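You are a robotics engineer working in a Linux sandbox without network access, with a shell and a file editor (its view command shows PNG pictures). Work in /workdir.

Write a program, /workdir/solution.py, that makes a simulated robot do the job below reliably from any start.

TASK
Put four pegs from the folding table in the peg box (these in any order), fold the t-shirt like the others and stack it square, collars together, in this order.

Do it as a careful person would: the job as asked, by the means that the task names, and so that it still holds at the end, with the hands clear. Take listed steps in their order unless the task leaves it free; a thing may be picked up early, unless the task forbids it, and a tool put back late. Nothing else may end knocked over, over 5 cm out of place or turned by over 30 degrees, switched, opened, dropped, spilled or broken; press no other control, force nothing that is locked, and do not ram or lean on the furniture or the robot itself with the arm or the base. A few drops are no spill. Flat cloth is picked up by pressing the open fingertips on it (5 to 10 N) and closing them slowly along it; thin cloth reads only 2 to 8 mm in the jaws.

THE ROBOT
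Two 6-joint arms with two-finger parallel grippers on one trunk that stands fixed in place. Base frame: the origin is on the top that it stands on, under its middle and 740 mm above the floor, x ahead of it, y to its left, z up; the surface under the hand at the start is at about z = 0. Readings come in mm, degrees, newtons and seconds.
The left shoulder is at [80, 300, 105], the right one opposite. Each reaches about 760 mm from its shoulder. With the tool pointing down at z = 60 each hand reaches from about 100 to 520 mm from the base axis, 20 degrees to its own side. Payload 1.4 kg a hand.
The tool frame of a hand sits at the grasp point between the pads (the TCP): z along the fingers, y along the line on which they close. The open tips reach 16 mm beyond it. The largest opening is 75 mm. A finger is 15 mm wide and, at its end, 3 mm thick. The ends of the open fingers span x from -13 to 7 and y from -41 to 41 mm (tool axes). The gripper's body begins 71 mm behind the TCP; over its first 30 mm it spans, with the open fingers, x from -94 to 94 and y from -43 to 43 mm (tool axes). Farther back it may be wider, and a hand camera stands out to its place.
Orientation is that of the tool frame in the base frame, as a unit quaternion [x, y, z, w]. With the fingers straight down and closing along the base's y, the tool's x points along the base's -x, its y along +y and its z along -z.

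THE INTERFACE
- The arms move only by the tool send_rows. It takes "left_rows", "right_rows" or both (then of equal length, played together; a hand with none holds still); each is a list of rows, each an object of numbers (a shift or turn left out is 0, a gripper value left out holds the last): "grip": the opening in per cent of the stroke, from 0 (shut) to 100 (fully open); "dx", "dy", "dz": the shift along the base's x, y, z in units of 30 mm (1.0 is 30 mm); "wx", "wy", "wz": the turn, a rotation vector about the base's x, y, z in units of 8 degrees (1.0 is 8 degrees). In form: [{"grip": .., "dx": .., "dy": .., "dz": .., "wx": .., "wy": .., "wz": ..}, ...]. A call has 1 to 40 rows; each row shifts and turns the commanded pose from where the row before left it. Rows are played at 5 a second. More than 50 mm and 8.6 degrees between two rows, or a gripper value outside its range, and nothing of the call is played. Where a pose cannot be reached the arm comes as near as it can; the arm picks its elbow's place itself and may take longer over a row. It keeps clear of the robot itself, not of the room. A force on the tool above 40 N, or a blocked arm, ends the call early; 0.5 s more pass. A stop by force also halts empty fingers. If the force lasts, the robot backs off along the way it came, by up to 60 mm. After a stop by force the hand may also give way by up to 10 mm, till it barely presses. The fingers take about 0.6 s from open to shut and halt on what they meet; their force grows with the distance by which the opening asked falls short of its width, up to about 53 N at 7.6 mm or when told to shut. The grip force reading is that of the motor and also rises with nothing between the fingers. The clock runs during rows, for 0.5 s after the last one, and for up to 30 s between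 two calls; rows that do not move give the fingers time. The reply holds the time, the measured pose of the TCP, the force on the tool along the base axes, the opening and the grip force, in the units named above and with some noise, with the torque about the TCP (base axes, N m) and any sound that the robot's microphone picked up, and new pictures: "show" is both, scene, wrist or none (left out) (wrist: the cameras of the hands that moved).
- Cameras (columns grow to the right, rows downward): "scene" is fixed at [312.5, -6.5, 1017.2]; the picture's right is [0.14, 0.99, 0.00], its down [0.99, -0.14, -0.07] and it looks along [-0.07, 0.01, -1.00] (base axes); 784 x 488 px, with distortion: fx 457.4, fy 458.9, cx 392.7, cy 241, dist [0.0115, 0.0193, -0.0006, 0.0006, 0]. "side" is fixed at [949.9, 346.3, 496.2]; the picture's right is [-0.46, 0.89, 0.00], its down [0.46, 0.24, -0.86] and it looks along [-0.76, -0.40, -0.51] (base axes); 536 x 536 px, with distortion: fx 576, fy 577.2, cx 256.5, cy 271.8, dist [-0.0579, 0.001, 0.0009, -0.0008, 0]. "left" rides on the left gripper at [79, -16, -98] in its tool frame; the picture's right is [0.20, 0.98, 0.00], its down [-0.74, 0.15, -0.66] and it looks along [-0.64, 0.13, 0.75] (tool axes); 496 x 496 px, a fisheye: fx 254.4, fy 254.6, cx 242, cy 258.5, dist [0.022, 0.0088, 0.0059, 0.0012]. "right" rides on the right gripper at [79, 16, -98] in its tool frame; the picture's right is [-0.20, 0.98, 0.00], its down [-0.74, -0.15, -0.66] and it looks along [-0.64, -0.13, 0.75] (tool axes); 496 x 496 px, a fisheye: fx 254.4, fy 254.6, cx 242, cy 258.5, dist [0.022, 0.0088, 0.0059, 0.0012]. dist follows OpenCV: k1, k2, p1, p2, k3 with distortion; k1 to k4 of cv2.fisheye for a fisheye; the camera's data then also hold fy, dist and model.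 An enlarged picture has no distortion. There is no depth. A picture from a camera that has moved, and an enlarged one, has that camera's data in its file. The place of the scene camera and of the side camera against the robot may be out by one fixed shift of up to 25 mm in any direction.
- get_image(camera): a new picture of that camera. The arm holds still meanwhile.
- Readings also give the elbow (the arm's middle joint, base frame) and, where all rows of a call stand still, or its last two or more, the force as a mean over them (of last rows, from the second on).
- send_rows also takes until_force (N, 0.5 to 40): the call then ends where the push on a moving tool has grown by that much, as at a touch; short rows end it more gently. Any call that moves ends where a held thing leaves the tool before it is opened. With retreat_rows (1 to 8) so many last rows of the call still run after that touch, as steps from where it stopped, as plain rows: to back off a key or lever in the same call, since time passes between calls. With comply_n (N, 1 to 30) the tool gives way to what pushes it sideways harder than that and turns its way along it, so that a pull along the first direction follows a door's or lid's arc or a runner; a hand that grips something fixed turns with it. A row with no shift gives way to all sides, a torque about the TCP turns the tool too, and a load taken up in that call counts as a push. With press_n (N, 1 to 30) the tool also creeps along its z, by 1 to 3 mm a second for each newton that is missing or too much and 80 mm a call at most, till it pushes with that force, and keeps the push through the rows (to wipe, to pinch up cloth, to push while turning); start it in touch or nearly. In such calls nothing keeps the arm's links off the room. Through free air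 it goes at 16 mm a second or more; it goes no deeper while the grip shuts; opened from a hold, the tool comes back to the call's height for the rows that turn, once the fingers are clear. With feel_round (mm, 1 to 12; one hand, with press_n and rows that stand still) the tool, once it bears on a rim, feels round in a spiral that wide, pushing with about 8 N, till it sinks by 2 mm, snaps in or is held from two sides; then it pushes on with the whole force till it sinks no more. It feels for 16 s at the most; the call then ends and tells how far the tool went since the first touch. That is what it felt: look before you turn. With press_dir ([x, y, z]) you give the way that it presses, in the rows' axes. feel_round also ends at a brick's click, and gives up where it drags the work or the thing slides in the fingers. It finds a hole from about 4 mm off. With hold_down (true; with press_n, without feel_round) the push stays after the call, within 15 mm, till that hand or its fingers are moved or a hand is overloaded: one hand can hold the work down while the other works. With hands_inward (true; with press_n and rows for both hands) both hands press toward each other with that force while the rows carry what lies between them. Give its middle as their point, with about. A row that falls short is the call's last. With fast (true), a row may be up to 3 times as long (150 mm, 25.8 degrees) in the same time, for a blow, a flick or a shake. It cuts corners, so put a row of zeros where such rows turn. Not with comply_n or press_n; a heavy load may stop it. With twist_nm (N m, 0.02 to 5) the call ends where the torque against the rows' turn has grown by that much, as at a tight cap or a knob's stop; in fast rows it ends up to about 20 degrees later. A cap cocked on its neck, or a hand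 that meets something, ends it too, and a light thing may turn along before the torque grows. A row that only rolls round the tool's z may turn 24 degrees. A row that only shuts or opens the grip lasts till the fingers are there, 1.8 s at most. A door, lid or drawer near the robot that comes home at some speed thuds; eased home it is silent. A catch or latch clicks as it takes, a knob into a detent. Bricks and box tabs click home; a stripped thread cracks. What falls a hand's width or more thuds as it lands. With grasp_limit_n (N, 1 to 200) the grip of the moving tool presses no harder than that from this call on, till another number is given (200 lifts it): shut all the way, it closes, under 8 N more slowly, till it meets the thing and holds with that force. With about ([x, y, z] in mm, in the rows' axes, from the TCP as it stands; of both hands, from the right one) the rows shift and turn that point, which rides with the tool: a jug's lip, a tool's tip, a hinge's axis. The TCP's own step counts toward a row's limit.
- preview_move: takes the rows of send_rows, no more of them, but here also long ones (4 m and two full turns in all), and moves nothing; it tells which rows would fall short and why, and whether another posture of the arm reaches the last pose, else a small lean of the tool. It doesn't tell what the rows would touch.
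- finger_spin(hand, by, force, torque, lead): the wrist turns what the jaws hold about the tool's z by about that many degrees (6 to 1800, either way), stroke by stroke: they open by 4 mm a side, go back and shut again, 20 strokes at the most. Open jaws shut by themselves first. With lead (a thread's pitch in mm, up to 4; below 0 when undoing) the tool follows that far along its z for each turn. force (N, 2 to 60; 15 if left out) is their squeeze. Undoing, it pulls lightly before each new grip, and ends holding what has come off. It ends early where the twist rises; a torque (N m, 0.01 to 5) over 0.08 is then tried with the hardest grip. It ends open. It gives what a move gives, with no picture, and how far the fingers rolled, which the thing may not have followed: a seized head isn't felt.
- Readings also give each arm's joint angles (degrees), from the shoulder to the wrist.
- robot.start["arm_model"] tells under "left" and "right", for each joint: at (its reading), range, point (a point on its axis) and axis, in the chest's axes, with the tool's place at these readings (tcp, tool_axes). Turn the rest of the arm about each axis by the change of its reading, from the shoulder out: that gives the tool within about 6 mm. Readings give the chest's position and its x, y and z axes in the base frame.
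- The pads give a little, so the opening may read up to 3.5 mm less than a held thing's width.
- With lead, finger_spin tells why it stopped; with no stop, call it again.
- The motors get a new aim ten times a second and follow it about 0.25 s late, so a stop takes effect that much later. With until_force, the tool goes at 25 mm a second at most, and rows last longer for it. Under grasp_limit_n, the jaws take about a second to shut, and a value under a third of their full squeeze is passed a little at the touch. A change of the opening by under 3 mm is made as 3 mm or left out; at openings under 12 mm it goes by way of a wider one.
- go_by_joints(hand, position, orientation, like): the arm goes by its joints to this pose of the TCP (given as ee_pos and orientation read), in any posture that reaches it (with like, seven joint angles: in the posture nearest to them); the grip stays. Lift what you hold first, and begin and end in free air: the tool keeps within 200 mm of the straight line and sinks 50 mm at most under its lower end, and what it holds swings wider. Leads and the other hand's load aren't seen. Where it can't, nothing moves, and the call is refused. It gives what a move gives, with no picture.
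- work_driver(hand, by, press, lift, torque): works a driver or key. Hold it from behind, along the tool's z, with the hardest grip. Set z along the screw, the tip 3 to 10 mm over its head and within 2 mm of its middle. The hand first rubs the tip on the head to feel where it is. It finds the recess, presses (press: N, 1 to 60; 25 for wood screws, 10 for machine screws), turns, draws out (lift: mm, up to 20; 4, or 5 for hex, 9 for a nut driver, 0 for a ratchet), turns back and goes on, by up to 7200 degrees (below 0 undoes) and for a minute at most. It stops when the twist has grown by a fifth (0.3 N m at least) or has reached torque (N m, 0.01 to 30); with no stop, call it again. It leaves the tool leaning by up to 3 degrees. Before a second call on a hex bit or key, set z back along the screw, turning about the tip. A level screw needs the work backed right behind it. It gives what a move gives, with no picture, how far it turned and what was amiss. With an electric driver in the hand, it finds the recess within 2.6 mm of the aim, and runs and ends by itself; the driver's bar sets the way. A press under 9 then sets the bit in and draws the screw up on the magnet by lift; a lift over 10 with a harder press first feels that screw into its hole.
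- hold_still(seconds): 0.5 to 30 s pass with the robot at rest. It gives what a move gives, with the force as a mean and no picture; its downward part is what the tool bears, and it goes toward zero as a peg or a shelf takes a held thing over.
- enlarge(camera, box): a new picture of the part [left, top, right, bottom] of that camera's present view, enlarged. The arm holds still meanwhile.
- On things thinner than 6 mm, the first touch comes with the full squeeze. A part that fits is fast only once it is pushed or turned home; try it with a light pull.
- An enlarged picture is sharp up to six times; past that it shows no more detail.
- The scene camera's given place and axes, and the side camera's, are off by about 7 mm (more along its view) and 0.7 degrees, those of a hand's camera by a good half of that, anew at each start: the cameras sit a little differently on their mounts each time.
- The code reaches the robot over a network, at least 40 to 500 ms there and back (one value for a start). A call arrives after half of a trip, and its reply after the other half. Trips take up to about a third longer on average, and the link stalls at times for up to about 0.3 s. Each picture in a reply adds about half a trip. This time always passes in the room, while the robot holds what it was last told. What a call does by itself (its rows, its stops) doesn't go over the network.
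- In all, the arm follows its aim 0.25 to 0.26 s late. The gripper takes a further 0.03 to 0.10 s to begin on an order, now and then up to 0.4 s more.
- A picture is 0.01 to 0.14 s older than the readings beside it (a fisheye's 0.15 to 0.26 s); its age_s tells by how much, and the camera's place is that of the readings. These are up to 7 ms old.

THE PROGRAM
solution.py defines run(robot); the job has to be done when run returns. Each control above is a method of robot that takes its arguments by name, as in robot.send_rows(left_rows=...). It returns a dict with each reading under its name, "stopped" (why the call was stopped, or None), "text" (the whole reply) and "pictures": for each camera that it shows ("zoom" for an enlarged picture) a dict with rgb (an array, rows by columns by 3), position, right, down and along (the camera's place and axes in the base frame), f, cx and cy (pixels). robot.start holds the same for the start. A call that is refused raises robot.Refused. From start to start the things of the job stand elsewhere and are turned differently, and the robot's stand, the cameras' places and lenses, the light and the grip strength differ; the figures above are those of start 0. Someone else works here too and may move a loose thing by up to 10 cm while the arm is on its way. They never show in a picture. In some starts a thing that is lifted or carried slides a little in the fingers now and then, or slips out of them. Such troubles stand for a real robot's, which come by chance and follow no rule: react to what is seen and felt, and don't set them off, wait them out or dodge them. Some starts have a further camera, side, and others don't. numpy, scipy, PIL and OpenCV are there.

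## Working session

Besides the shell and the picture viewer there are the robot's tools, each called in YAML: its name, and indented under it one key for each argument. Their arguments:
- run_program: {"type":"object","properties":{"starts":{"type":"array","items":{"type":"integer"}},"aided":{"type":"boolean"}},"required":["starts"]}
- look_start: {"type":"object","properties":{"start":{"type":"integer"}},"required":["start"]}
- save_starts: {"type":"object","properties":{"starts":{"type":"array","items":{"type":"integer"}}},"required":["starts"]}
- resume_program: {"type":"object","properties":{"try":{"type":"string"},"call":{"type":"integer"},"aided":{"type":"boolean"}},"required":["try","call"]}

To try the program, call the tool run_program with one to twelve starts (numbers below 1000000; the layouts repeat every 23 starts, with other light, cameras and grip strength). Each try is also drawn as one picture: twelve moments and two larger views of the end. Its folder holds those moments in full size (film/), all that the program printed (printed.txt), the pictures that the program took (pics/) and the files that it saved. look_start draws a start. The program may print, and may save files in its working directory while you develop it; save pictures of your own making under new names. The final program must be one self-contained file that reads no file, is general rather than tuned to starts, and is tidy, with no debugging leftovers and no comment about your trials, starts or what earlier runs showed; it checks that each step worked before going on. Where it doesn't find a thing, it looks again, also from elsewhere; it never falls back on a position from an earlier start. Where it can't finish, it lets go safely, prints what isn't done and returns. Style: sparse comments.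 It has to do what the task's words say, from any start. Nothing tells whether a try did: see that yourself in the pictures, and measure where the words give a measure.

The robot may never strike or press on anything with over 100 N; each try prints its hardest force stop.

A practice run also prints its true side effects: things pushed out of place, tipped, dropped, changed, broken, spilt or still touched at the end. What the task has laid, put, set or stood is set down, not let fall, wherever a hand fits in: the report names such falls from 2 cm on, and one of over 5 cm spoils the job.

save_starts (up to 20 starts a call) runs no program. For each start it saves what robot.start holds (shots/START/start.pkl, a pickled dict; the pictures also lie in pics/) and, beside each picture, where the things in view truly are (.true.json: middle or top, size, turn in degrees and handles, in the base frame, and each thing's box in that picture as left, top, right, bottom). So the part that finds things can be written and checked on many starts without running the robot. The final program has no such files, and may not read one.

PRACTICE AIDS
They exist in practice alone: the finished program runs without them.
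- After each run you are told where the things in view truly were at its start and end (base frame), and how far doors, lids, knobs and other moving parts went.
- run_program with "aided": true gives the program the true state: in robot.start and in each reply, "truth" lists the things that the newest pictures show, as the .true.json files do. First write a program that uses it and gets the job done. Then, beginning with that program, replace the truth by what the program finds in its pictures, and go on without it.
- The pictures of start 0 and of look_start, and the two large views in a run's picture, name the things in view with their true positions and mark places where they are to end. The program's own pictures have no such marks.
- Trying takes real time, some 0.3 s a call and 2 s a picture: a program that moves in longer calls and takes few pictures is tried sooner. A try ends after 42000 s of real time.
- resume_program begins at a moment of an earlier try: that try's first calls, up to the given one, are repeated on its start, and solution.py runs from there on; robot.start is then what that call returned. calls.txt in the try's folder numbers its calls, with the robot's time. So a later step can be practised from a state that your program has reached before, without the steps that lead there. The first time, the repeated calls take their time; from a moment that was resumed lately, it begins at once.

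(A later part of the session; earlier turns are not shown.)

```bash
cd /workdir && cat src/a_kin.py src/b_rig.py
```

```text
"""Puts the pegs in their box, then spreads, folds and stacks the t-shirt."""
import contextlib
import itertools
import math

import cv2
import numpy as np
from scipy import ndimage, optimize
from scipy.spatial.transform import Rotation as Rot

HANDS = ('left', 'right')
SIDE = {'left': 1.0, 'right': -1.0}
OTHER = {'left': 'right', 'right': 'left'}
UP = np.array([0.0, 0.0, 1.0])


class Failed(Exception):
    """A step that could not be completed."""


def unit(v):
    v = np.asarray(v, float)
    return v / max(np.linalg.norm(v), 1e-9)


def dist(a, b):
    return float(np.linalg.norm(np.asarray(a, float) - np.asarray(b, float)))


def at(p, z):
    return np.array([p[0], p[1], z], float)


def heading(v):
    return math.degrees(math.atan2(v[1], v[0]))


def way(deg):
    return np.array([math.cos(math.radians(deg)), math.sin(math.radians(deg))])


def wrap(deg, period=360.0):
    return (deg + period / 2) % period - period / 2


def rot_z(deg):
    c, s = way(deg)
    return np.array([[c, -s, 0], [s, c, 0], [0, 0, 1]])


def rot_y(deg):
    c, s = way(deg)
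    return np.array([[c, 0, s], [0, 1, 0], [-s, 0, c]])


def rot_x(deg):
    c, s = way(deg)
    return np.array([[1, 0, 0], [0, c, -s], [0, s, c]])


def rotation(vector):
    return cv2.Rodrigues(np.radians(np.asarray(vector, float)))[0]


def turn_between(A, B):
    return Rot.from_matrix(B @ A.T).as_rotvec(degrees=True)


def waypoint(p, z, yaw=0.0, lean=(0.0, 0.0)):
    """[x, y, z, yaw, lean x, lean y]: the jaws close across the yaw, the fingers point along the lean."""
    return np.array([p[0], p[1], z, yaw, lean[0], lean[1]], float)


def raised(w, z):
    return waypoint(w, z, w[3], w[4:])


def moved(w, start, goal):
    """A waypoint that rides along from one pose (centre, heading) to another."""
    spin = rot_z(goal[1] - start[1])[:2, :2]
    return waypoint(goal[0] + spin @ (w[:2] - start[0]), w[2], w[3] + goal[1] - start[1], spin @ w[4:])


def attitude(w):
    toward = heading(w[4:])
    return rot_z(toward) @ rot_y(180 - math.hypot(w[4], w[5])) @ rot_z(toward - w[3])


def tip_drop(w, opening):
    """How far the lowest point of the fingertips lies under the TCP."""
    down = -attitude(w)[2]
    return 16 * down[2] + 6 * abs(down[0]) + (opening / 2 + 2) * abs(down[1])


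class Arm:
    """Kinematics of one arm, with the measured errors of its joints, its camera mount and its place."""
    UPPER, FORE, WRIST, BEND = 264.1, 252.2, 74.1, 13.76
    TOOL = np.array([44.0, 0.0, 166.2])
    LOW = np.array([-148.0, -88, 30, -88, 2, -118])
    HIGH = np.array([173.0, 118, 175, 88, 178, 118])
    GRIPPER = np.array([(-44, 0, -130), *itertools.product((-72, -44, -16), (-22, 22), [-88]), (0, 0, -45), (0, 0, -15),
                        (0, 0, 8), (85, -17, -105), (50, -10, -115)], float)
    FINGERS = np.array([(x, y, z) for z, back, half in ((-20, -33, 9), (-40, -50, 13), (-60, -80, 17)) for x in (7, back) for y in (-half, half)])
    SHELL = np.vstack([FINGERS, list(itertools.product((-94, -67, -40, -12, 15), (-43, 0, 43), (-71, -101))),
                       (79, -16, -98) + 17 * np.vstack([np.eye(3), -np.eye(3)])])
    RADII = np.array([42] * 4 + [47] * 4 + [40] * 7 + [44] * 2 + [35] + [20] * 6 + [16, 14, 10, 19, 10], float)

    def __init__(self, hand):
        self.side = SIDE[hand]
        self.base = np.array([60.0, 300.0 * self.side])
        self.errors = np.zeros(18)
        self.fence = np.array([2000.0, 2000.0])

    def joints(self, p, R):
        w = p - R @ self.TOOL - at(self.base, 105.0)
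        az = math.atan2(w[1], w[0])
        out = np.array([math.cos(az), math.sin(az), 0.0])
        z = R[:, 2]
        pitch = (math.atan2(z @ out, z[2]) + 1) % (2 * math.pi) - 1
        swing = math.asin(max(-1.0, min(1.0, z[1] * out[0] - z[0] * out[1])))
        r = math.hypot(w[0], w[1]) - 20 - self.WRIST * math.sin(pitch)
        h = w[2] - self.WRIST * math.cos(pitch)
        c = max(-1.0, min(1.0, (r * r + h * h - self.UPPER ** 2 - self.FORE ** 2) / (2 * self.UPPER * self.FORE)))
        elbow = math.acos(c)
        q2 = math.degrees(math.atan2(r, h) - math.atan2(self.FORE * math.sin(elbow), self.UPPER + self.FORE * c))
        q3 = math.degrees(elbow) + self.BEND
        x0 = out * math.cos(pitch) - UP * math.sin(pitch)
        roll = math.atan2(-R[:, 1] @ x0, R[:, 0] @ x0)
        return np.array([-self.side * math.degrees(az), q2, q3, math.degrees(pitch) - q2 - q3,
                         90 + self.side * math.degrees(swing), -self.side * math.degrees(roll)])

    def links(self, q):
        """Upper arm, forearm and wrist link as (up, out) vectors."""
        return np.array([self.UPPER * way(q[1]), self.FORE * way(q[1] + q[2] - self.BEND), self.WRIST * way(sum(q[1:4]))])

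    def pose(self, q):
        up, out = self.links(q).sum(0)
        az = -self.side * q[0]
        R = rot_z(az) @ rot_y(sum(q[1:4])) @ rot_x(self.side * (90 - q[4])) @ rot_z(-self.side * q[5])
        return at(self.base + (20 + out) * way(az), 105 + up) + R @ self.TOOL, R

    def slack(self, q):
        """True less read joint angles: fixed offsets, and sag that grows with the lever."""
        levers = np.cumsum((self.links(q)[:, 1] * (1, 1, 1.8))[::-1])[::-1]
        slack = self.errors[:6].copy()
        slack[1:4] += self.errors[6:9] * (levers - (300, 150, 60)) / 300
        return slack

    def true_pose(self, p, R):
        q = self.joints(p, R)
        nominal, true = self.pose(q), self.pose(q + self.slack(q))
        return p + true[0] - nominal[0] + self.errors[15:], true[1] @ nominal[1].T @ R

    def order(self, w):
        """The pose to command so that the tool truly comes to a waypoint."""
        q = self.joints(w[:3] - self.errors[15:], attitude(w))
        return self.pose(q - self.slack(q - self.slack(q)))

    def margin(self, w):
        q = self.joints(w[:3] - self.errors[15:], attitude(w))
        if q[2] < self.BEND + 1:
            return -99.0
        q = q - self.slack(q)
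        return min((q - self.LOW).min(), (self.HIGH - q).min())

    def spheres(self, w):
        """Centres of the balls of RADII that stand for the arm at a waypoint."""
        p, R = self.order(w)
        q = self.joints(p, R)
        elbow, wrist, head = np.cumsum(self.links(q), 0)
        knee, motor = elbow + 60 * way(q[1] + q[2] - 90), way(sum(q[1:4]) - 90)
        up, out = np.array([*np.linspace((0, 0), elbow, 6)[1:5], elbow, elbow, knee, knee, *np.linspace(knee, wrist, 7)[1:],
                            head, head + 30 * motor, head + 58 * motor]).T
        aside = np.r_[[0] * 4, [-22, 22] * 2, [0] * 9]
        arm = np.c_[self.base + np.c_[20 + out, aside] @ rot_z(self.side * q[0])[:2, :2], 105 + up]
        return np.vstack([arm, p + self.GRIPPER * (1, self.side, 1) @ R.T])

    def shell(self, w):
        """Points on the gripper's body and camera."""
        return w[:3] + self.SHELL * (1, self.side, 1) @ attitude(w).T

    def sweep(self, path):
        """The arm's spheres at the waypoints of a path and between them."""
        path = np.atleast_2d(path)
        halves = np.repeat(path, 2, 0)
        return np.array([self.spheres(self.within(w)) for w in (halves[1:] + halves[:-1]) / 2])

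    def off_fence(self, points):
        """The distance from the corner, beyond the table's left end, in which the chair stands."""
        return np.linalg.norm(np.maximum(self.fence - points[..., :2], 0), axis=-1)

    def chair_room(self, spheres):
        return (np.hypot(self.off_fence(spheres), np.maximum(spheres[..., 2] - 350, 0)) - self.RADII).min()

    def room(self, spheres):
        """How far the arm stays off the trunk, its own foot and the chair."""
        def off(place, top):
            return np.hypot(np.linalg.norm(spheres[..., :2] - place, axis=-1), np.maximum(spheres[..., 2] - top, 0)) - self.RADII

        return min(off(0, 900).min() - 20, off(0, 60).min() - 56, off(self.base, 120)[..., -len(self.GRIPPER):].min() - 75,
                   self.chair_room(spheres))

    def radial(self, p):
        return heading(p[:2] - self.base)

    def span(self, p):
        return dist(p[:2], self.base)

    def fitted(self, w, room=3.0):
        """The waypoint, leaned outward as far as the arm needs; None if out of reach."""
        out = np.r_[0, 0, 0, 0, unit(w[:2] - self.base)]
        for extra in range(0, 130, 3):
            if self.margin(w + extra * out) > room:
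                return w + extra * out
        return None

    def within(self, w, room=3.0):
        """The nearest waypoint that the arm can take."""
        w = np.array(w, float)
        for _ in range(25):
            fit = self.fitted(w, room)
            if fit is not None:
                return fit
            w[:3] += 15 * unit(at(self.base + 380 * unit(w[:2] - self.base), 200) - w[:3])
            w[3] += np.clip(self.radial(w) - w[3], -4, 4)
        return w

    def yaws(self, p, closing):
        """The yaws within the wrist's range with which the jaws close along a heading."""
        az = self.radial(p)
        roll = wrap(closing + 90 - az, 180)
        return [az + r for r in (roll, roll - math.copysign(180, roll)) if abs(r) < 112]

    def describe(self, p, R):
        lean = math.degrees(math.acos(max(-1.0, min(1.0, -R[2, 2])))) * unit(R[:2, 2])
        flat = attitude(waypoint(p, 0, 0, lean)).T @ R
        az = self.radial(p)
        return waypoint(p, p[2], az + wrap(-heading(flat[:, 0]) - az), lean)

    def route(self, start, end, height):
        """Up, round the arm's own base and over to above the end; drawn in where it passes the chair."""
        start, end = raised(start, max(start[2], height)), raised(end, max(end[2], height))
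        for shares, widest in ((np.linspace(0, 1, 5), 9999), ((0, 0, 0.5, 1, 1), 270)):
            path = [start + t * (end - start) for t in shares]
            for w, t in zip(path[1:4], shares[1:]):
                span = min(self.span(start) + t * (self.span(end) - self.span(start)), widest)
                w[:2] = self.base + span * way(self.radial(start) + t * (self.radial(end) - self.radial(start)))
            gaps = self.off_fence(np.array(path))
            if gaps.min() > 260 or self.chair_room(self.sweep(path[1:4])) > min(30, self.chair_room(self.sweep(path)[[0, -1]])):
                break
        return path


def gaps_between(one, other):
    """The distance between both arms at each moment for which their spheres are given."""
    return (np.linalg.norm(one[..., None, :] - other[..., None, :, :], axis=-1) - Arm.RADII - Arm.RADII[:, None]).min((-1, -2))


class Rig:
    """Plays paths of true waypoints as rows and keeps track of the commanded poses."""

    def __init__(self, robot):
        self.robot = robot
        self.last = robot.start
        self.arms = {hand: Arm(hand) for hand in HANDS}
        self.aim, self.sent = {}, {}
        self.scene_error = np.zeros(6)
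        self.homes = {hand: self.reading(hand) for hand in HANDS}
        for hand in HANDS:
            self.sync(hand)

    def call(self, name, **args):
        reply = getattr(self.robot, name)(**args)
        if 'left_ee_pos' in reply:
            self.last = reply
        return reply

    def reading(self, hand):
        return np.array(self.last[hand + '_ee_pos'], float), Rot.from_quat(self.last[hand + '_orientation']).as_matrix()

    def pos(self, hand):
        return self.arms[hand].true_pose(*self.reading(hand))[0]

    def width(self, hand):
        return float(self.last[hand + '_width'])

    def sync(self, hand, pose=None):
        self.sent[hand] = pose or self.reading(hand)
        self.aim[hand] = self.arms[hand].describe(*self.arms[hand].true_pose(*self.sent[hand]))

    def here(self, hand, z=None, shift=(0.0, 0.0)):
        w = self.aim[hand]
        return waypoint(w[:2] + shift, w[2] if z is None else z, w[3], w[4:])

    def track(self, paths, speeds):
        """Cuts paths with equally many waypoints into rows; also tells the row at which each leg begins."""
        knots = {h: [self.aim[h]] + [self.arms[h].within(w) for w in np.atleast_2d(p)] for h, p in paths.items()}
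        track = {h: [k[0]] for h, k in knots.items()}
        lead, begins = next(iter(paths)), []
        for i, speed in enumerate(np.broadcast_to(speeds, len(knots[lead]) - 1)):
            begins.append(len(track[lead]) - 1)
            limit = (135.0, 23.0) if speed > 230 else (47.0, 8.0)
            count = max(self.steps(k[i], k[i + 1], speed / 5, min(limit[1], max(8.0, speed / 22))) for k in knots.values())
            for j in range(1, count + 1):
                goal = {h: self.arms[h].within(k[i] + (k[i + 1] - k[i]) * j / count, 1.5) for h, k in knots.items()}
                parts = max(self.steps(track[h][-1], goal[h], *limit) for h in knots)
                for h in knots:
                    track[h] += list(np.linspace(track[h][-1], goal[h], parts + 1)[1:])
        return {h: t[1:] for h, t in track.items()}, begins

    @staticmethod
    def steps(a, b, length, angle):
        turn = max(np.linalg.norm(turn_between(attitude(a), attitude(b))), abs(b[3] - a[3]))
        return max(1, math.ceil(max(dist(a[:3], b[:3]) / length, turn / angle)))

    def rows(self, hand, poses):
        rows = []
        for (p, R), (q, S) in zip([self.sent[hand]] + poses, poses):
            values = np.r_[(q - p) / 30, turn_between(R, S) / 8]
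            rows.append(dict(zip(('dx', 'dy', 'dz', 'wx', 'wy', 'wz'), map(float, values))))
        return rows

    def move(self, paths, speed=230.0, opening=None, rest=0, **options):
        """Follows the paths; speed and opening (mm) may be given per leg. Returns whether all rows ran."""
        track, begins = self.track(paths, speed)
        orders = {row: w for row, w in zip(begins, opening if isinstance(opening, list) else [opening]) if w is not None}
        return self.play({h: t + t[-1:] * rest for h, t in track.items()}, orders, **options)

    def play(self, track, orders, **options):
        poses = {h: [self.arms[h].order(w) for w in t] for h, t in track.items()}
        rows = {h: self.rows(h, p) for h, p in poses.items()}
        for hand, (i, opening) in itertools.product(rows, orders.items()):
            rows[hand][i]['grip'] = float(np.clip(opening / 0.75, 0, 100))
        sizes = np.array([[math.hypot(r['dx'], r['dy'], r['dz']) * 30 / 49.8, math.hypot(r['wx'], r['wy'], r['wz']) * 8 / 8.55]
                          for hand_rows in rows.values() for r in hand_rows])
        if sizes.max() > 1:
            options['fast'] = True
        for first in range(0, len(sizes) // len(rows), 40):
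            reply = self.call('send_rows', **{h + '_rows': r[first:first + 40] for h, r in rows.items()}, **options)
            cut_short = bool(reply.get('stopped')) or 'approached as far' in reply.get('text', '')
            for hand in rows:
                last = min(first + 40, len(rows[hand])) - 1
                self.aim[hand], self.sent[hand] = track[hand][last], poses[hand][last]
                if cut_short:
                    self.sync(hand)
            if cut_short:
                return False
        return True

    def jaws(self, hand, opening, **options):
        return self.move({hand: self.here(hand)}, opening=opening, **options)

    def ways(self, goals, height=150.0):
        """Plans for going to the goals, the best first: high or low, the hands together or one after the other."""
        found = []
        for heights in itertools.product((height, 85.0), repeat=len(goals)):
            paths = {h: self.arms[h].route(self.aim[h], w, z) + [w] for (h, w), z in zip(goals.items(), heights)}
            swept = {h: self.arms[h].sweep([self.aim[h]] + paths.get(h, [])) for h in HANDS}
            plans = [([paths], gaps_between(*swept.values()))]
            for one, other in itertools.permutations(goals, 2):
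                gaps = np.r_[gaps_between(swept[one], swept[other][0]), gaps_between(swept[one][-1], swept[other])]
                plans.append(([{one: paths[one]}, {other: paths[other]}], gaps))
            found += [(np.sum(np.maximum(18 - gaps, 0) ** 2) + 30 * len(plan) + 20 * heights.count(85.0), plan) for plan, gaps in plans]
        return [plan for _, plan in sorted(found, key=lambda option: option[0])]

    def travel(self, goals, height=150.0, **options):
        """Goes over everything on the table to the goals."""
        for attempt in range(5):
            plans = self.ways(goals, height)
            if all(self.move(paths, speed=430, **options) for paths in plans[attempt % len(plans)]):
                return True
        return False

    def park(self, hands=HANDS):
        goals = {h: waypoint((112, 590 * SIDE[h]), 200, 80 * SIDE[h]) for h in hands}
        goals = {h: w for h, w in goals.items() if dist(self.aim[h][:3], w[:3]) > 25}
        if goals:
            self.travel(goals, rest=1)
        for hand in goals:
            if dist(self.reading(hand)[0], self.sent[hand][0]) > 5:
                self.sync(hand)

    def can_follow(self, paths):
        """Whether the arms, coming from where they are, take these waypoints without meeting the robot or the chair."""
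        if any(self.arms[h].chair_room(self.arms[h].sweep(path)) < 0 for h, path in paths.items()):
            return False
        track = {hand: [self.aim[hand]] for hand in paths}
        for leg in self.ways({h: path[0] for h, path in paths.items()})[0] + [paths]:
            count = len(next(iter(leg.values())))
            for hand in paths:
                track[hand] += list(leg.get(hand, track[hand][-1:] * count))
        rows = {h + '_rows': self.rows(h, [self.arms[h].order(self.arms[h].within(w)) for w in t[1:]]) for h, t in track.items()}
        try:
            return 'fall short' not in self.call('preview_move', **rows)['text']
        except self.robot.Refused:
            return False

    def scene_view(self, region=None):
        """A picture of the scene camera, enlarged to a region's corners where those are given."""
        picture = self.robot.start['pictures']['scene']
        if region is not None:
            pixels = View(picture).moved(self.scene_error).pixels(np.c_[region, np.zeros(len(region))])
            size = np.array(picture['rgb'].shape[1::-1]) - 1
            box = np.r_[np.clip(pixels.min(0), 0, size - 80), np.clip(pixels.max(0), 80, size)]
            picture = self.call('enlarge', camera='scene', box=[int(v) for v in box])['pictures']['zoom']
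        else:
            picture = self.call('get_image', camera='scene')['pictures']['scene']
        return View(picture).moved(self.scene_error)

    def wrist_view(self, hand):
        picture = self.call('get_image', camera=hand)['pictures'][hand]
        view = View(picture)
        view.hide_gripper(*self.reading(hand), self.width(hand))
        return view.on_arm(self.arms[hand], *self.reading(hand))

    def peek(self, point, radius, hands=HANDS):
        """A wrist picture of a round patch of the table, from as straight above as an arm can manage."""
        ring = np.array([at(point + radius * way(a), 20) for a in range(0, 360, 30)])
        options = []
        for hand in hands:
            arm, picture = self.arms[hand], self.robot.start['pictures'][hand]
            p, R = self.homes[hand]
            lens = View(picture)
            lens.hide_gripper(p, R, 0)
            az = arm.radial(point)
            for back, z, roll in itertools.product(range(-120, 281, 50), (160, 230, 300), (0, 45, -45, 90, -90)):
                w = arm.fitted(waypoint(point - back * way(az), z, az + roll))
                if w is None or arm.span(point) - back < 210 or dist(w[:2], (0, 0)) < 200:
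                    continue
                if arm.off_fence(w) < 260 and arm.chair_room(arm.sweep(w)) < 20:
                    continue
                turn = attitude(w) @ R.T
                view = View(picture, w[:3] + turn @ (lens.place - p), turn @ lens.axes)
                u, v = np.clip(view.pixels(ring), 0, len(lens.clear) - 1).astype(int).T
                missed = np.mean((lens.clear[v, u] == 0) | (np.minimum(u, v) < 8) | (np.maximum(u, v) > len(lens.clear) - 9))
                options.append((np.sum((ring - view.place) ** 2, 1).max() / view.place[2] ** 1.5 * (1 + 12 * missed), hand, w))
        if not options:
            return None
        _, hand, w = min(options, key=lambda option: option[0])
        self.park([OTHER[hand]])
        self.travel({hand: w}, opening=0, rest=1)
        return self.wrist_view(hand)
```

```bash
cd /workdir && cat src/c_view.py src/d_things.py
```

```text
CELL = 2.0
ORIGIN = np.array([-80.0, -660.0])
GRID = np.stack(np.meshgrid(np.arange(ORIGIN[0], 900, CELL), np.arange(ORIGIN[1], 660, CELL), indexing='ij'), -1)


def place_of(cells):
    return ORIGIN + CELL * np.asarray(cells, float)


def cell_of(points):
    return (np.asarray(points, float)[..., :2] - ORIGIN) / CELL


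def disc(radius):
    return cv2.getStructuringElement(cv2.MORPH_ELLIPSE, (2 * int(round(radius / CELL)) + 1,) * 2)


def grown(mask, radius):
    change = cv2.dilate if radius > 0 else cv2.erode
    return change(mask.astype(np.uint8), disc(abs(radius))) > 0


def filled(polygon):
    mask = np.zeros(GRID.shape[:2], np.uint8)
    return cv2.fillPoly(mask, [np.round(cell_of(polygon)[:, ::-1] * 16).astype(np.int32)], 1, shift=4) > 0


def rectangle(centre, yaw, length, width):
    return centre + np.array([[1, 1], [-1, 1], [-1, -1], [1, -1]]) * (length / 2, width / 2) @ [way(yaw), way(yaw + 90)]


def largest(mask, weight=None):
    labels, count = ndimage.label(mask)
    if count == 0:
        return mask
    return labels == 1 + np.argmax(ndimage.sum(mask if weight is None else weight, labels, range(1, count + 1)))


def sample(image, points):
    return ndimage.map_coordinates(image.astype(np.float32), np.moveaxis(cell_of(points), -1, 0), order=1)


def on_table(place, rays):
    return place[:2] - rays[:, :2] * place[2] / rays[:, 2:]


class View:
    """A picture with its camera's pose."""

    def __init__(self, picture, place=None, axes=None, clear=None):
        self.picture = picture
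        self.place = np.array(picture['position'], float) if place is None else place
        self.axes = np.stack([picture['right'], picture['down'], picture['along']], 1) if axes is None else axes
        self.clear = np.ones(picture['rgb'].shape[:2], np.uint8) if clear is None else clear

    def moved(self, change):
        return View(self.picture, self.place + change[:3], rotation(change[3:]) @ self.axes, self.clear)

    def on_arm(self, arm, p, R):
        """The view as it truly lies when the tool reads as (p, R)."""
        q, S = arm.true_pose(p, R)
        place = q + S @ (R.T @ (self.place - p) + arm.errors[9:12])
        return View(self.picture, place, S @ rotation(arm.errors[12:15]) @ R.T @ self.axes, self.clear)

    def hide_gripper(self, p, R, opening):
        cam = self.picture
        v, u = np.indices(self.clear.shape)
        a, b = (u - cam['cx']) / cam['f'], (v - cam['cy']) / cam['f']
        r = np.hypot(a, b) + 1e-6
        angle = r / (1 + cam.get('dist', [0])[0] * r * r)
        rays = np.stack([a / r * np.sin(angle), b / r * np.sin(angle), np.cos(angle)], -1) @ (R.T @ self.axes).T
        eye = R.T @ (self.place - p)
        hidden = r > 1.1
        for x in (14, -16):
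            hit = eye + rays * ((x - eye[0]) / np.minimum(rays[..., :1], -1e-3))
            side, z = np.abs(hit[..., 1]) - opening / 2, hit[..., 2]
            hidden |= (z < 24) & (side > -7) & (side < 16 - 0.45 * z) | (z < -45)
        self.clear = (~hidden).astype(np.uint8)

    def pixels(self, points):
        cam = self.picture
        x, y, z = np.moveaxis((points - self.place) @ self.axes, -1, 0)
        k = cam.get('dist')
        if cam.get('model') == 'fisheye':
            r = np.hypot(x, y) + 1e-9
            t = np.arctan2(r, z)
            gain = t * np.polyval([*k[::-1], 1], t * t) / r
            a, b = x * gain, y * gain
        else:
            a, b = x / np.maximum(z, 1), y / np.maximum(z, 1)
            if k is not None:
                r2 = np.minimum(a * a + b * b, 2)
                gain = np.polyval([k[4], k[1], k[0], 1], r2)
                a, b = (a * gain + 2 * k[2] * a * b + k[3] * (r2 + 2 * a * a),
                        b * gain + 2 * k[3] * a * b + k[2] * (r2 + 2 * b * b))
        return np.stack([cam['f'] * a + cam['cx'], cam.get('fy', cam['f']) * b + cam['cy']], -1)

    def plan(self, z=0.0):
        """The picture laid onto the level z, and where it shows something."""
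        uv = self.pixels(np.dstack([GRID, np.full(GRID.shape[:2], z)])).astype(np.float32)
        rgb = cv2.remap(self.picture['rgb'].astype(np.float32), uv, None, cv2.INTER_LINEAR, borderMode=cv2.BORDER_REPLICATE)
        seen = cv2.remap(self.clear, uv, None, cv2.INTER_NEAREST) > 0
        return rgb + 4, seen & (self.slant() < 2.6)

    def slant(self):
        return np.hypot(*np.moveaxis(GRID - self.place[:2], -1, 0)) / self.place[2]

    def grain(self, slant=9.0):
        """The fine pattern of the bare table top."""
        rgb, seen = self.plan()
        r, g, b = cv2.split(cv2.GaussianBlur(rgb, (0, 0), 1))
        wood = grown(seen & (r > 1.1 * g) & (r < 2 * g) & (g > 1.03 * b) & (g < 2.6 * b) & (self.slant() < slant), -6)
        level = np.log(rgb.sum(2) + 10)
        fine = cv2.GaussianBlur(level, (0, 0), 0.9) - cv2.GaussianBlur(level, (0, 0), 3)
        scale = 3 * np.median(np.abs(fine[wood])) if wood.any() else 1.0
        return (np.tanh(fine / scale) * wood).astype(np.float32), wood


def slopes(image):
    both = cv2.GaussianBlur(np.dstack([cv2.Sobel(image, -1, 1, 0), cv2.Sobel(image, -1, 0, 1)]), (0, 0), 0.8)
    return (both / (both.std((0, 1)) + 1e-6)).astype(np.float32)


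def rough_match(view, reference, known):
    """The shift, rise and turn of a wrist view that best lays its grain on the reference."""
    grain, wood = view.grain(1.0)
    if (wood & known).sum() < 2000:
        return None
    middle, half, search = np.argwhere(wood & known).mean(0), 75, 36
    target = slopes(cv2.getRectSubPix(reference, (2 * (half + search),) * 2, tuple(middle[::-1])))
    tries = []
    for yaw, scale in itertools.product(np.arange(-7.5, 8, 1.5), np.arange(0.88, 1.13, 0.03)):
        warp = cv2.getRotationMatrix2D(tuple(middle[::-1]), yaw, scale)
        warp[:, 2] += half - 0.5 - middle[::-1]
        score = cv2.matchTemplate(target, slopes(cv2.warpAffine(grain, warp, (2 * half,) * 2)), cv2.TM_CCORR)
        tries.append((score.max(), yaw, scale, *np.unravel_index(score.argmax(), score.shape)))
    _, yaw, scale, i, j = max(tries)
    place = at(place_of(middle + (i - search, j - search)), 0) + scale * rot_z(yaw) @ (view.place - at(place_of(middle), 0))
    return np.r_[place - view.place, 0, 0, yaw]


def patch_matches(view, reference, known, search, slant):
    """Rays of the view, the table points they match, weights across the grain, and the patches tried."""
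    grain, wood = view.grain(slant)
    n, edge = 16, 16 + search
    share = cv2.blur((wood & known).astype(np.float32), (2 * n, 2 * n))
    cells = edge + 12 * np.argwhere(share[edge:-edge:12, edge:-edge:12] > 0.7)
    found = []
    for r, c in cells:
        score = cv2.matchTemplate(reference[r - edge:r + edge, c - edge:c + edge], grain[r - n:r + n, c - n:c + n],
                                  cv2.TM_CCOEFF_NORMED).astype(float)
        i, j = np.unravel_index(score.argmax(), score.shape)
        if score[i, j] < 0.45 or not 0 < min(i, j) <= max(i, j) < 2 * search:
            continue
        s = score[i - 1:i + 2, j - 1:j + 2]
        mixed = (s[0, 2] + s[2, 0] - s[0, 0] - s[2, 2]) / 4
        curve = np.array([[2 * s[1, 1] - s[0, 1] - s[2, 1], mixed], [mixed, 2 * s[1, 1] - s[1, 0] - s[1, 2]]])
        if np.linalg.det(curve) > 1e-6:
            step = np.linalg.solve(curve, [s[2, 1] - s[0, 1], s[1, 2] - s[1, 0]]) / 2
            if np.abs(step).max() < 1.5:
                found.append((at(place_of((r, c)), 0), place_of((r + i - search, c + j - search) + step),
                              np.linalg.cholesky(curve / np.trace(curve)).T))
    if len(found) < 10:
        return None
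    points, targets, weights = map(np.array, zip(*found))
    return (points - view.place) @ view.axes, targets, weights, len(cells)


def mismatch(view, rays, targets, weights):
    return np.einsum('nij,nj->ni', weights, on_table(view.place, rays @ view.axes.T) - targets).ravel()


def match_grain(view, reference, known):
    """Matches between a wrist view and the scene camera's plan of the table, or None where unsure."""
    change = rough_match(view, reference, known)
    if change is None:
        return None
    for search, slant, spread in ((5, 0.8, 2.0), (5, 1.1, 1.5), (4, 1.4, 1.0), (3, 1.6, 0.5)):
        found = patch_matches(view.moved(change), reference, known, search, slant)
        if found is None:
            return None
        change = optimize.least_squares(lambda x: np.r_[mismatch(view.moved(x), *found[:3]), x[:3] / 60, x[3:] / 8],
                                        change, loss='cauchy', f_scale=spread).x
    close = np.abs(mismatch(view.moved(change), *found[:3])).reshape(-1, 2).max(1) < 0.8
    return [part[close] for part in found[:3]] if close.sum() > max(25, 0.55 * found[3]) else None


def adjust(scene, shots, arms, homes):
    """Fits the arms' errors to (hand, reading, view, matches) shots; returns the scene camera's error."""
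    spread = np.r_[[15.0] * 3, [0.6] * 3, np.tile([1.5] * 6 + [0.5] * 3 + [2.5] * 3 + [0.3] * 3 + [25] * 3, 2)]
    usual = np.zeros(42)
    usual[[12, 30]] = 0.8

    def residuals(x):
        arms['left'].errors, arms['right'].errors = x[6:24], x[24:]
        true_scene, parts = scene.moved(x[:6]), [(x - usual) / spread]
        parts += [(arms[hand].true_pose(p, R)[0] - p) / 2 for hand, (p, R) in homes.items()]
        for hand, reading, view, (rays, targets, weights) in shots:
            sights = (np.c_[targets, np.zeros(len(targets))] - scene.place) @ scene.axes @ true_scene.axes.T
            error = mismatch(view.on_arm(arms[hand], *reading), rays, on_table(true_scene.place, sights), weights)
            parts.append(6 * np.arcsinh(error / 2) / math.sqrt(len(error)))
        return np.concatenate(parts)

    best = optimize.least_squares(residuals, usual, x_scale=spread, max_nfev=30).x
    residuals(best)
    return best[:6]


TABLE = (704.0, 1004.0)
BOX = (140.0, 100.0, 40.0)
PILE_TOP = 42.0


def tints(view, z, table=None):
    """Brightness, redness and blueness against the table's wood, and where they are known."""
    rgb, seen = view.plan(z)
    if table is not None:
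        seen &= table
    r, g, b = cv2.split(np.log(rgb))
    shades = np.stack([g, r - g, b - g])
    wood = seen & (r > g + 0.1) & (g > b) & (np.abs(GRID - (330, 0)) < 330).all(-1)
    level = np.median(shades[:, wood], 1) if wood.sum() > 200 else (4.7, 0.35, -0.4)
    return (*(shades - np.reshape(level, (3, 1, 1))), seen)


def find_table(views):
    """The table top as [[x0, y0], [x1, y1]]: where wood ends along its edges, with the robot standing on it."""
    wood, seen = np.zeros((2, *GRID.shape[:2]), bool)
    for view in views:
        _, red, blue, shown = tints(view, 0.0)
        red, blue = (cv2.GaussianBlur(c, (0, 0), 1.5) for c in (red, blue))
        shown &= ~seen & (view.slant() < 1.6)
        wood |= shown & np.where(blue < -0.3, (red > 0.02) & (red < 0.3), (np.abs(red + 0.25 * blue) < 0.07) & (blue < 0.4))
        seen |= shown
    pad, band = 200, 20
    sums = cv2.integral(np.pad(np.where(seen, wood - 0.5, 0), pad))

    def total(low, high):
        return sums[high[0], high[1]] - sums[low[0], high[1]] - sums[high[0], low[1]] + sums[low[0], low[1]]

    fits = []
    for size in np.array([TABLE, TABLE[::-1]]):
        corners = np.stack(np.meshgrid(np.arange(-200, -30, CELL), np.arange(340 - size[1], -339, CELL)), -1).reshape(-1, 2)
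        low, high = (pad + np.round(cell_of(c)).astype(int).T for c in (corners, corners + size))
        scores = 2 * total(low, high) - total(low + band, high - band) - total(low - band, high + band)
        fits.append((scores.max(), corners[scores.argmax()] + [(0, 0), size]))
    return max(fits, key=lambda fit: fit[0])[1]


def find_box(view, table, guess=None):
    """Centre and yaw of the green box, from its outline."""
    bright, red, blue, seen = tints(view, BOX[2] / 2, grown(table, 30))
    rgb = view.plan(BOX[2] / 2)[0]
    green = seen & (red < -0.3) & (rgb[..., 1] > 1.14 * rgb[..., 2]) & (rgb[..., 1] > 0.97 * rgb[..., 0])
    green = grown(grown(green, -2), 2)
    green &= largest(grown(green, 16), green)
    if green.sum() < 700:
        return None
    cells = np.argwhere(green)
    hull = cv2.convexHull(place_of(cells).astype(np.float32))[:, 0]
    gain = np.where(filled(hull), 1.0, -1.0 * seen).astype(np.float32)
    rows = np.cumsum(gain, 1)

    def loss(x):
        corners = rectangle(x[:2], x[2], *BOX[:2]) - view.place[:2]
        scales = (view.place[2] - BOX[2] / 2) / (view.place[2] - np.array([0, BOX[2]]))
        outline = cv2.convexHull((view.place[:2] + np.vstack([corners * s for s in scales])).astype(np.float32), clockwise=True)[:, 0]
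        ring = np.linspace(outline, np.roll(outline, -1, 0), 41).transpose(1, 0, 2)
        return float((sample(rows, (ring[:, 1:] + ring[:, :-1]) / 2 - (0, CELL / 2)) * np.diff(ring[..., 0])).sum()) * -1

    centre, _, yaw = cv2.minAreaRect(hull)
    starts = [np.r_[centre, yaw + turn] for turn in (0, 45, 90, 135)] + ([np.r_[guess[0], guess[1]]] if guess else [])
    fits = [optimize.minimize(loss, x, method='Nelder-Mead', options=dict(
        initial_simplex=np.vstack([x, x + 10 * np.eye(3)]), xatol=0.3, fatol=5)) for x in starts]
    best = min(fits, key=lambda fit: fit.fun).x
    return best[:2], best[2] if guess is None else guess[1] + wrap(best[2] - guess[1], 180)


def find_pegs(view, table):
    """(centre, yaw) of the pale bars of a peg's size."""
    bright, red, blue, seen = tints(view, 13.0, table)
    smooth = cv2.GaussianBlur(bright, (0, 0), 0.7)
    ground = cv2.medianBlur(np.clip(128 + 80 * smooth, 0, 255).astype(np.uint8), 31)
    contrast = np.where(seen & (np.abs(red + 0.08) < 0.25) & (blue < 0.5), smooth - (ground - 128.0) / 80, 0)
    labels, count = ndimage.label(grown(grown(contrast > 0.14, 4), -4))
    bare = (np.abs(red) < 0.14) & (np.abs(blue) < 0.45) & (np.abs(bright) < 0.6)
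    pegs = []
    for index, window in enumerate(ndimage.find_objects(labels), 1):
        blob = labels[window] == index
        if not 80 < blob.sum() < 900:
            continue
        peak = np.percentile(contrast[window][blob], 85)
        points = GRID[window][blob & (contrast[window] > 0.5 * peak)]
        if peak < 0.22 or len(points) < 50:
            continue
        axis = np.linalg.eigh(np.cov(points.T))[1][:, 1]
        frame = np.array([axis, (-axis[1], axis[0])])
        low, high = np.percentile(points @ frame.T, (0.5, 99.5), axis=0)
        centre = (low + high) / 2 @ frame
        ring = filled(rectangle(centre, heading(axis), 130, 70)) & ~filled(rectangle(centre, heading(axis), 100, 40)) & seen
        if 62 < (high - low)[0] < 98 and 7 < (high - low)[1] < 26 and bare[ring].sum() > 0.45 * ring.sum():
            pegs.append((centre, heading(axis)))
    return pegs


def measure_packet(mask):
    """Centre, yaw, length and width of a folded shirt's outline."""
    points = GRID[mask]
    _, (a, b), yaw = cv2.minAreaRect(points.astype(np.float32))
    yaw += 0 if a > b else 90
    for _ in range(3):
        along, across = points @ way(yaw), points @ way(yaw + 90)
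        stations = along.min() + np.ptp(along) * np.linspace(0.2, 0.8, 9)
        middles = [(c.max() + c.min()) / 2 for c in (across[np.abs(along - s) < 7] for s in stations)]
        yaw += math.degrees(np.polyfit(stations, middles, 1)[0])
    frame = np.array([way(yaw), way(yaw + 90)])
    low, high = np.percentile(points @ frame.T, (0.03, 99.97), axis=0)
    return (low + high) / 2 @ frame, yaw, *(high - low + CELL)


def pile_mask(view, table):
    bright, red, blue, seen = tints(view, PILE_TOP - 8)
    rgb = view.plan(PILE_TOP - 8)[0]
    warm = seen & (rgb[..., 0] > 1.03 * rgb[..., 1]) & (rgb[..., 1] > 1.15 * rgb[..., 2]) & (red > -0.36)
    yellow = np.where(warm, 0.2 * np.clip(bright, -1, 0.6) - red - 0.4 * np.maximum(blue, -1), 0).astype(np.float32)
    broad = cv2.GaussianBlur(yellow * table, (0, 0), 14)
    mask = (cv2.GaussianBlur(yellow, (0, 0), 0.8) > max(0.1, 0.5 * broad.max())) & grown(table, 40)
    core = np.maximum(broad - 0.6 * broad.max(), 0)
    shades = cv2.GaussianBlur(np.dstack([red, np.maximum(blue, -0.8), bright]), (0, 0), 0.8)
    for refine in (True, True, False):
        mask = largest(grown(grown(ndimage.binary_fill_holes(grown(grown(mask, 4), -4)), -6), 6), core)
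        if not refine or mask.sum() < 1500:
            break
        hull = filled(cv2.convexHull(GRID[mask].astype(np.float32))[:, 0])
        inside, outside = shades[grown(hull, -6) & warm], shades[grown(hull, 50) & ~grown(hull, 20) & warm & table]
        if min(len(inside), len(outside)) > 200:
            levels = np.median(inside, 0), np.median(outside, 0)
            axis = np.linalg.solve(np.cov(inside.T) + np.cov(outside.T) + np.diag([1e-4, 1e-3, 0.03]), levels[0] - levels[1])
            mask = warm & grown(hull, 35) & ((shades - sum(levels) / 2) @ axis > 0)
    return mask, bright, seen


def find_pile(view, table):
    """Centre, heading of the collar end, length and width of the pile's top shirt; None if it is cut off."""
    mask, bright, seen = pile_mask(view, table)
    if mask.sum() < 5000 or (grown(mask, 6) & ~seen).sum() > 60:
        return None
    centre, yaw, length, width = measure_packet(mask)
    notch = filled(cv2.convexHull(GRID[mask].astype(np.float32))[:, 0]) & ~mask
    relief = np.abs(cv2.GaussianBlur(bright, (0, 0), 1.5) - cv2.GaussianBlur(bright, (0, 0), 5)) * grown(mask, -22)
    ends = [filled(rectangle(centre + s * way(yaw) * (length / 2 - 45), yaw, 90, 110)) for s in (1, -1)]
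    votes = sum((cue[ends[0]].sum() - cue[ends[1]].sum()) / (cue[ends[0] | ends[1]].sum() + floor) for cue, floor in ((notch, 60), (relief, 1)))
    return centre, yaw + (0 if votes > 0 else 180), length, width
```

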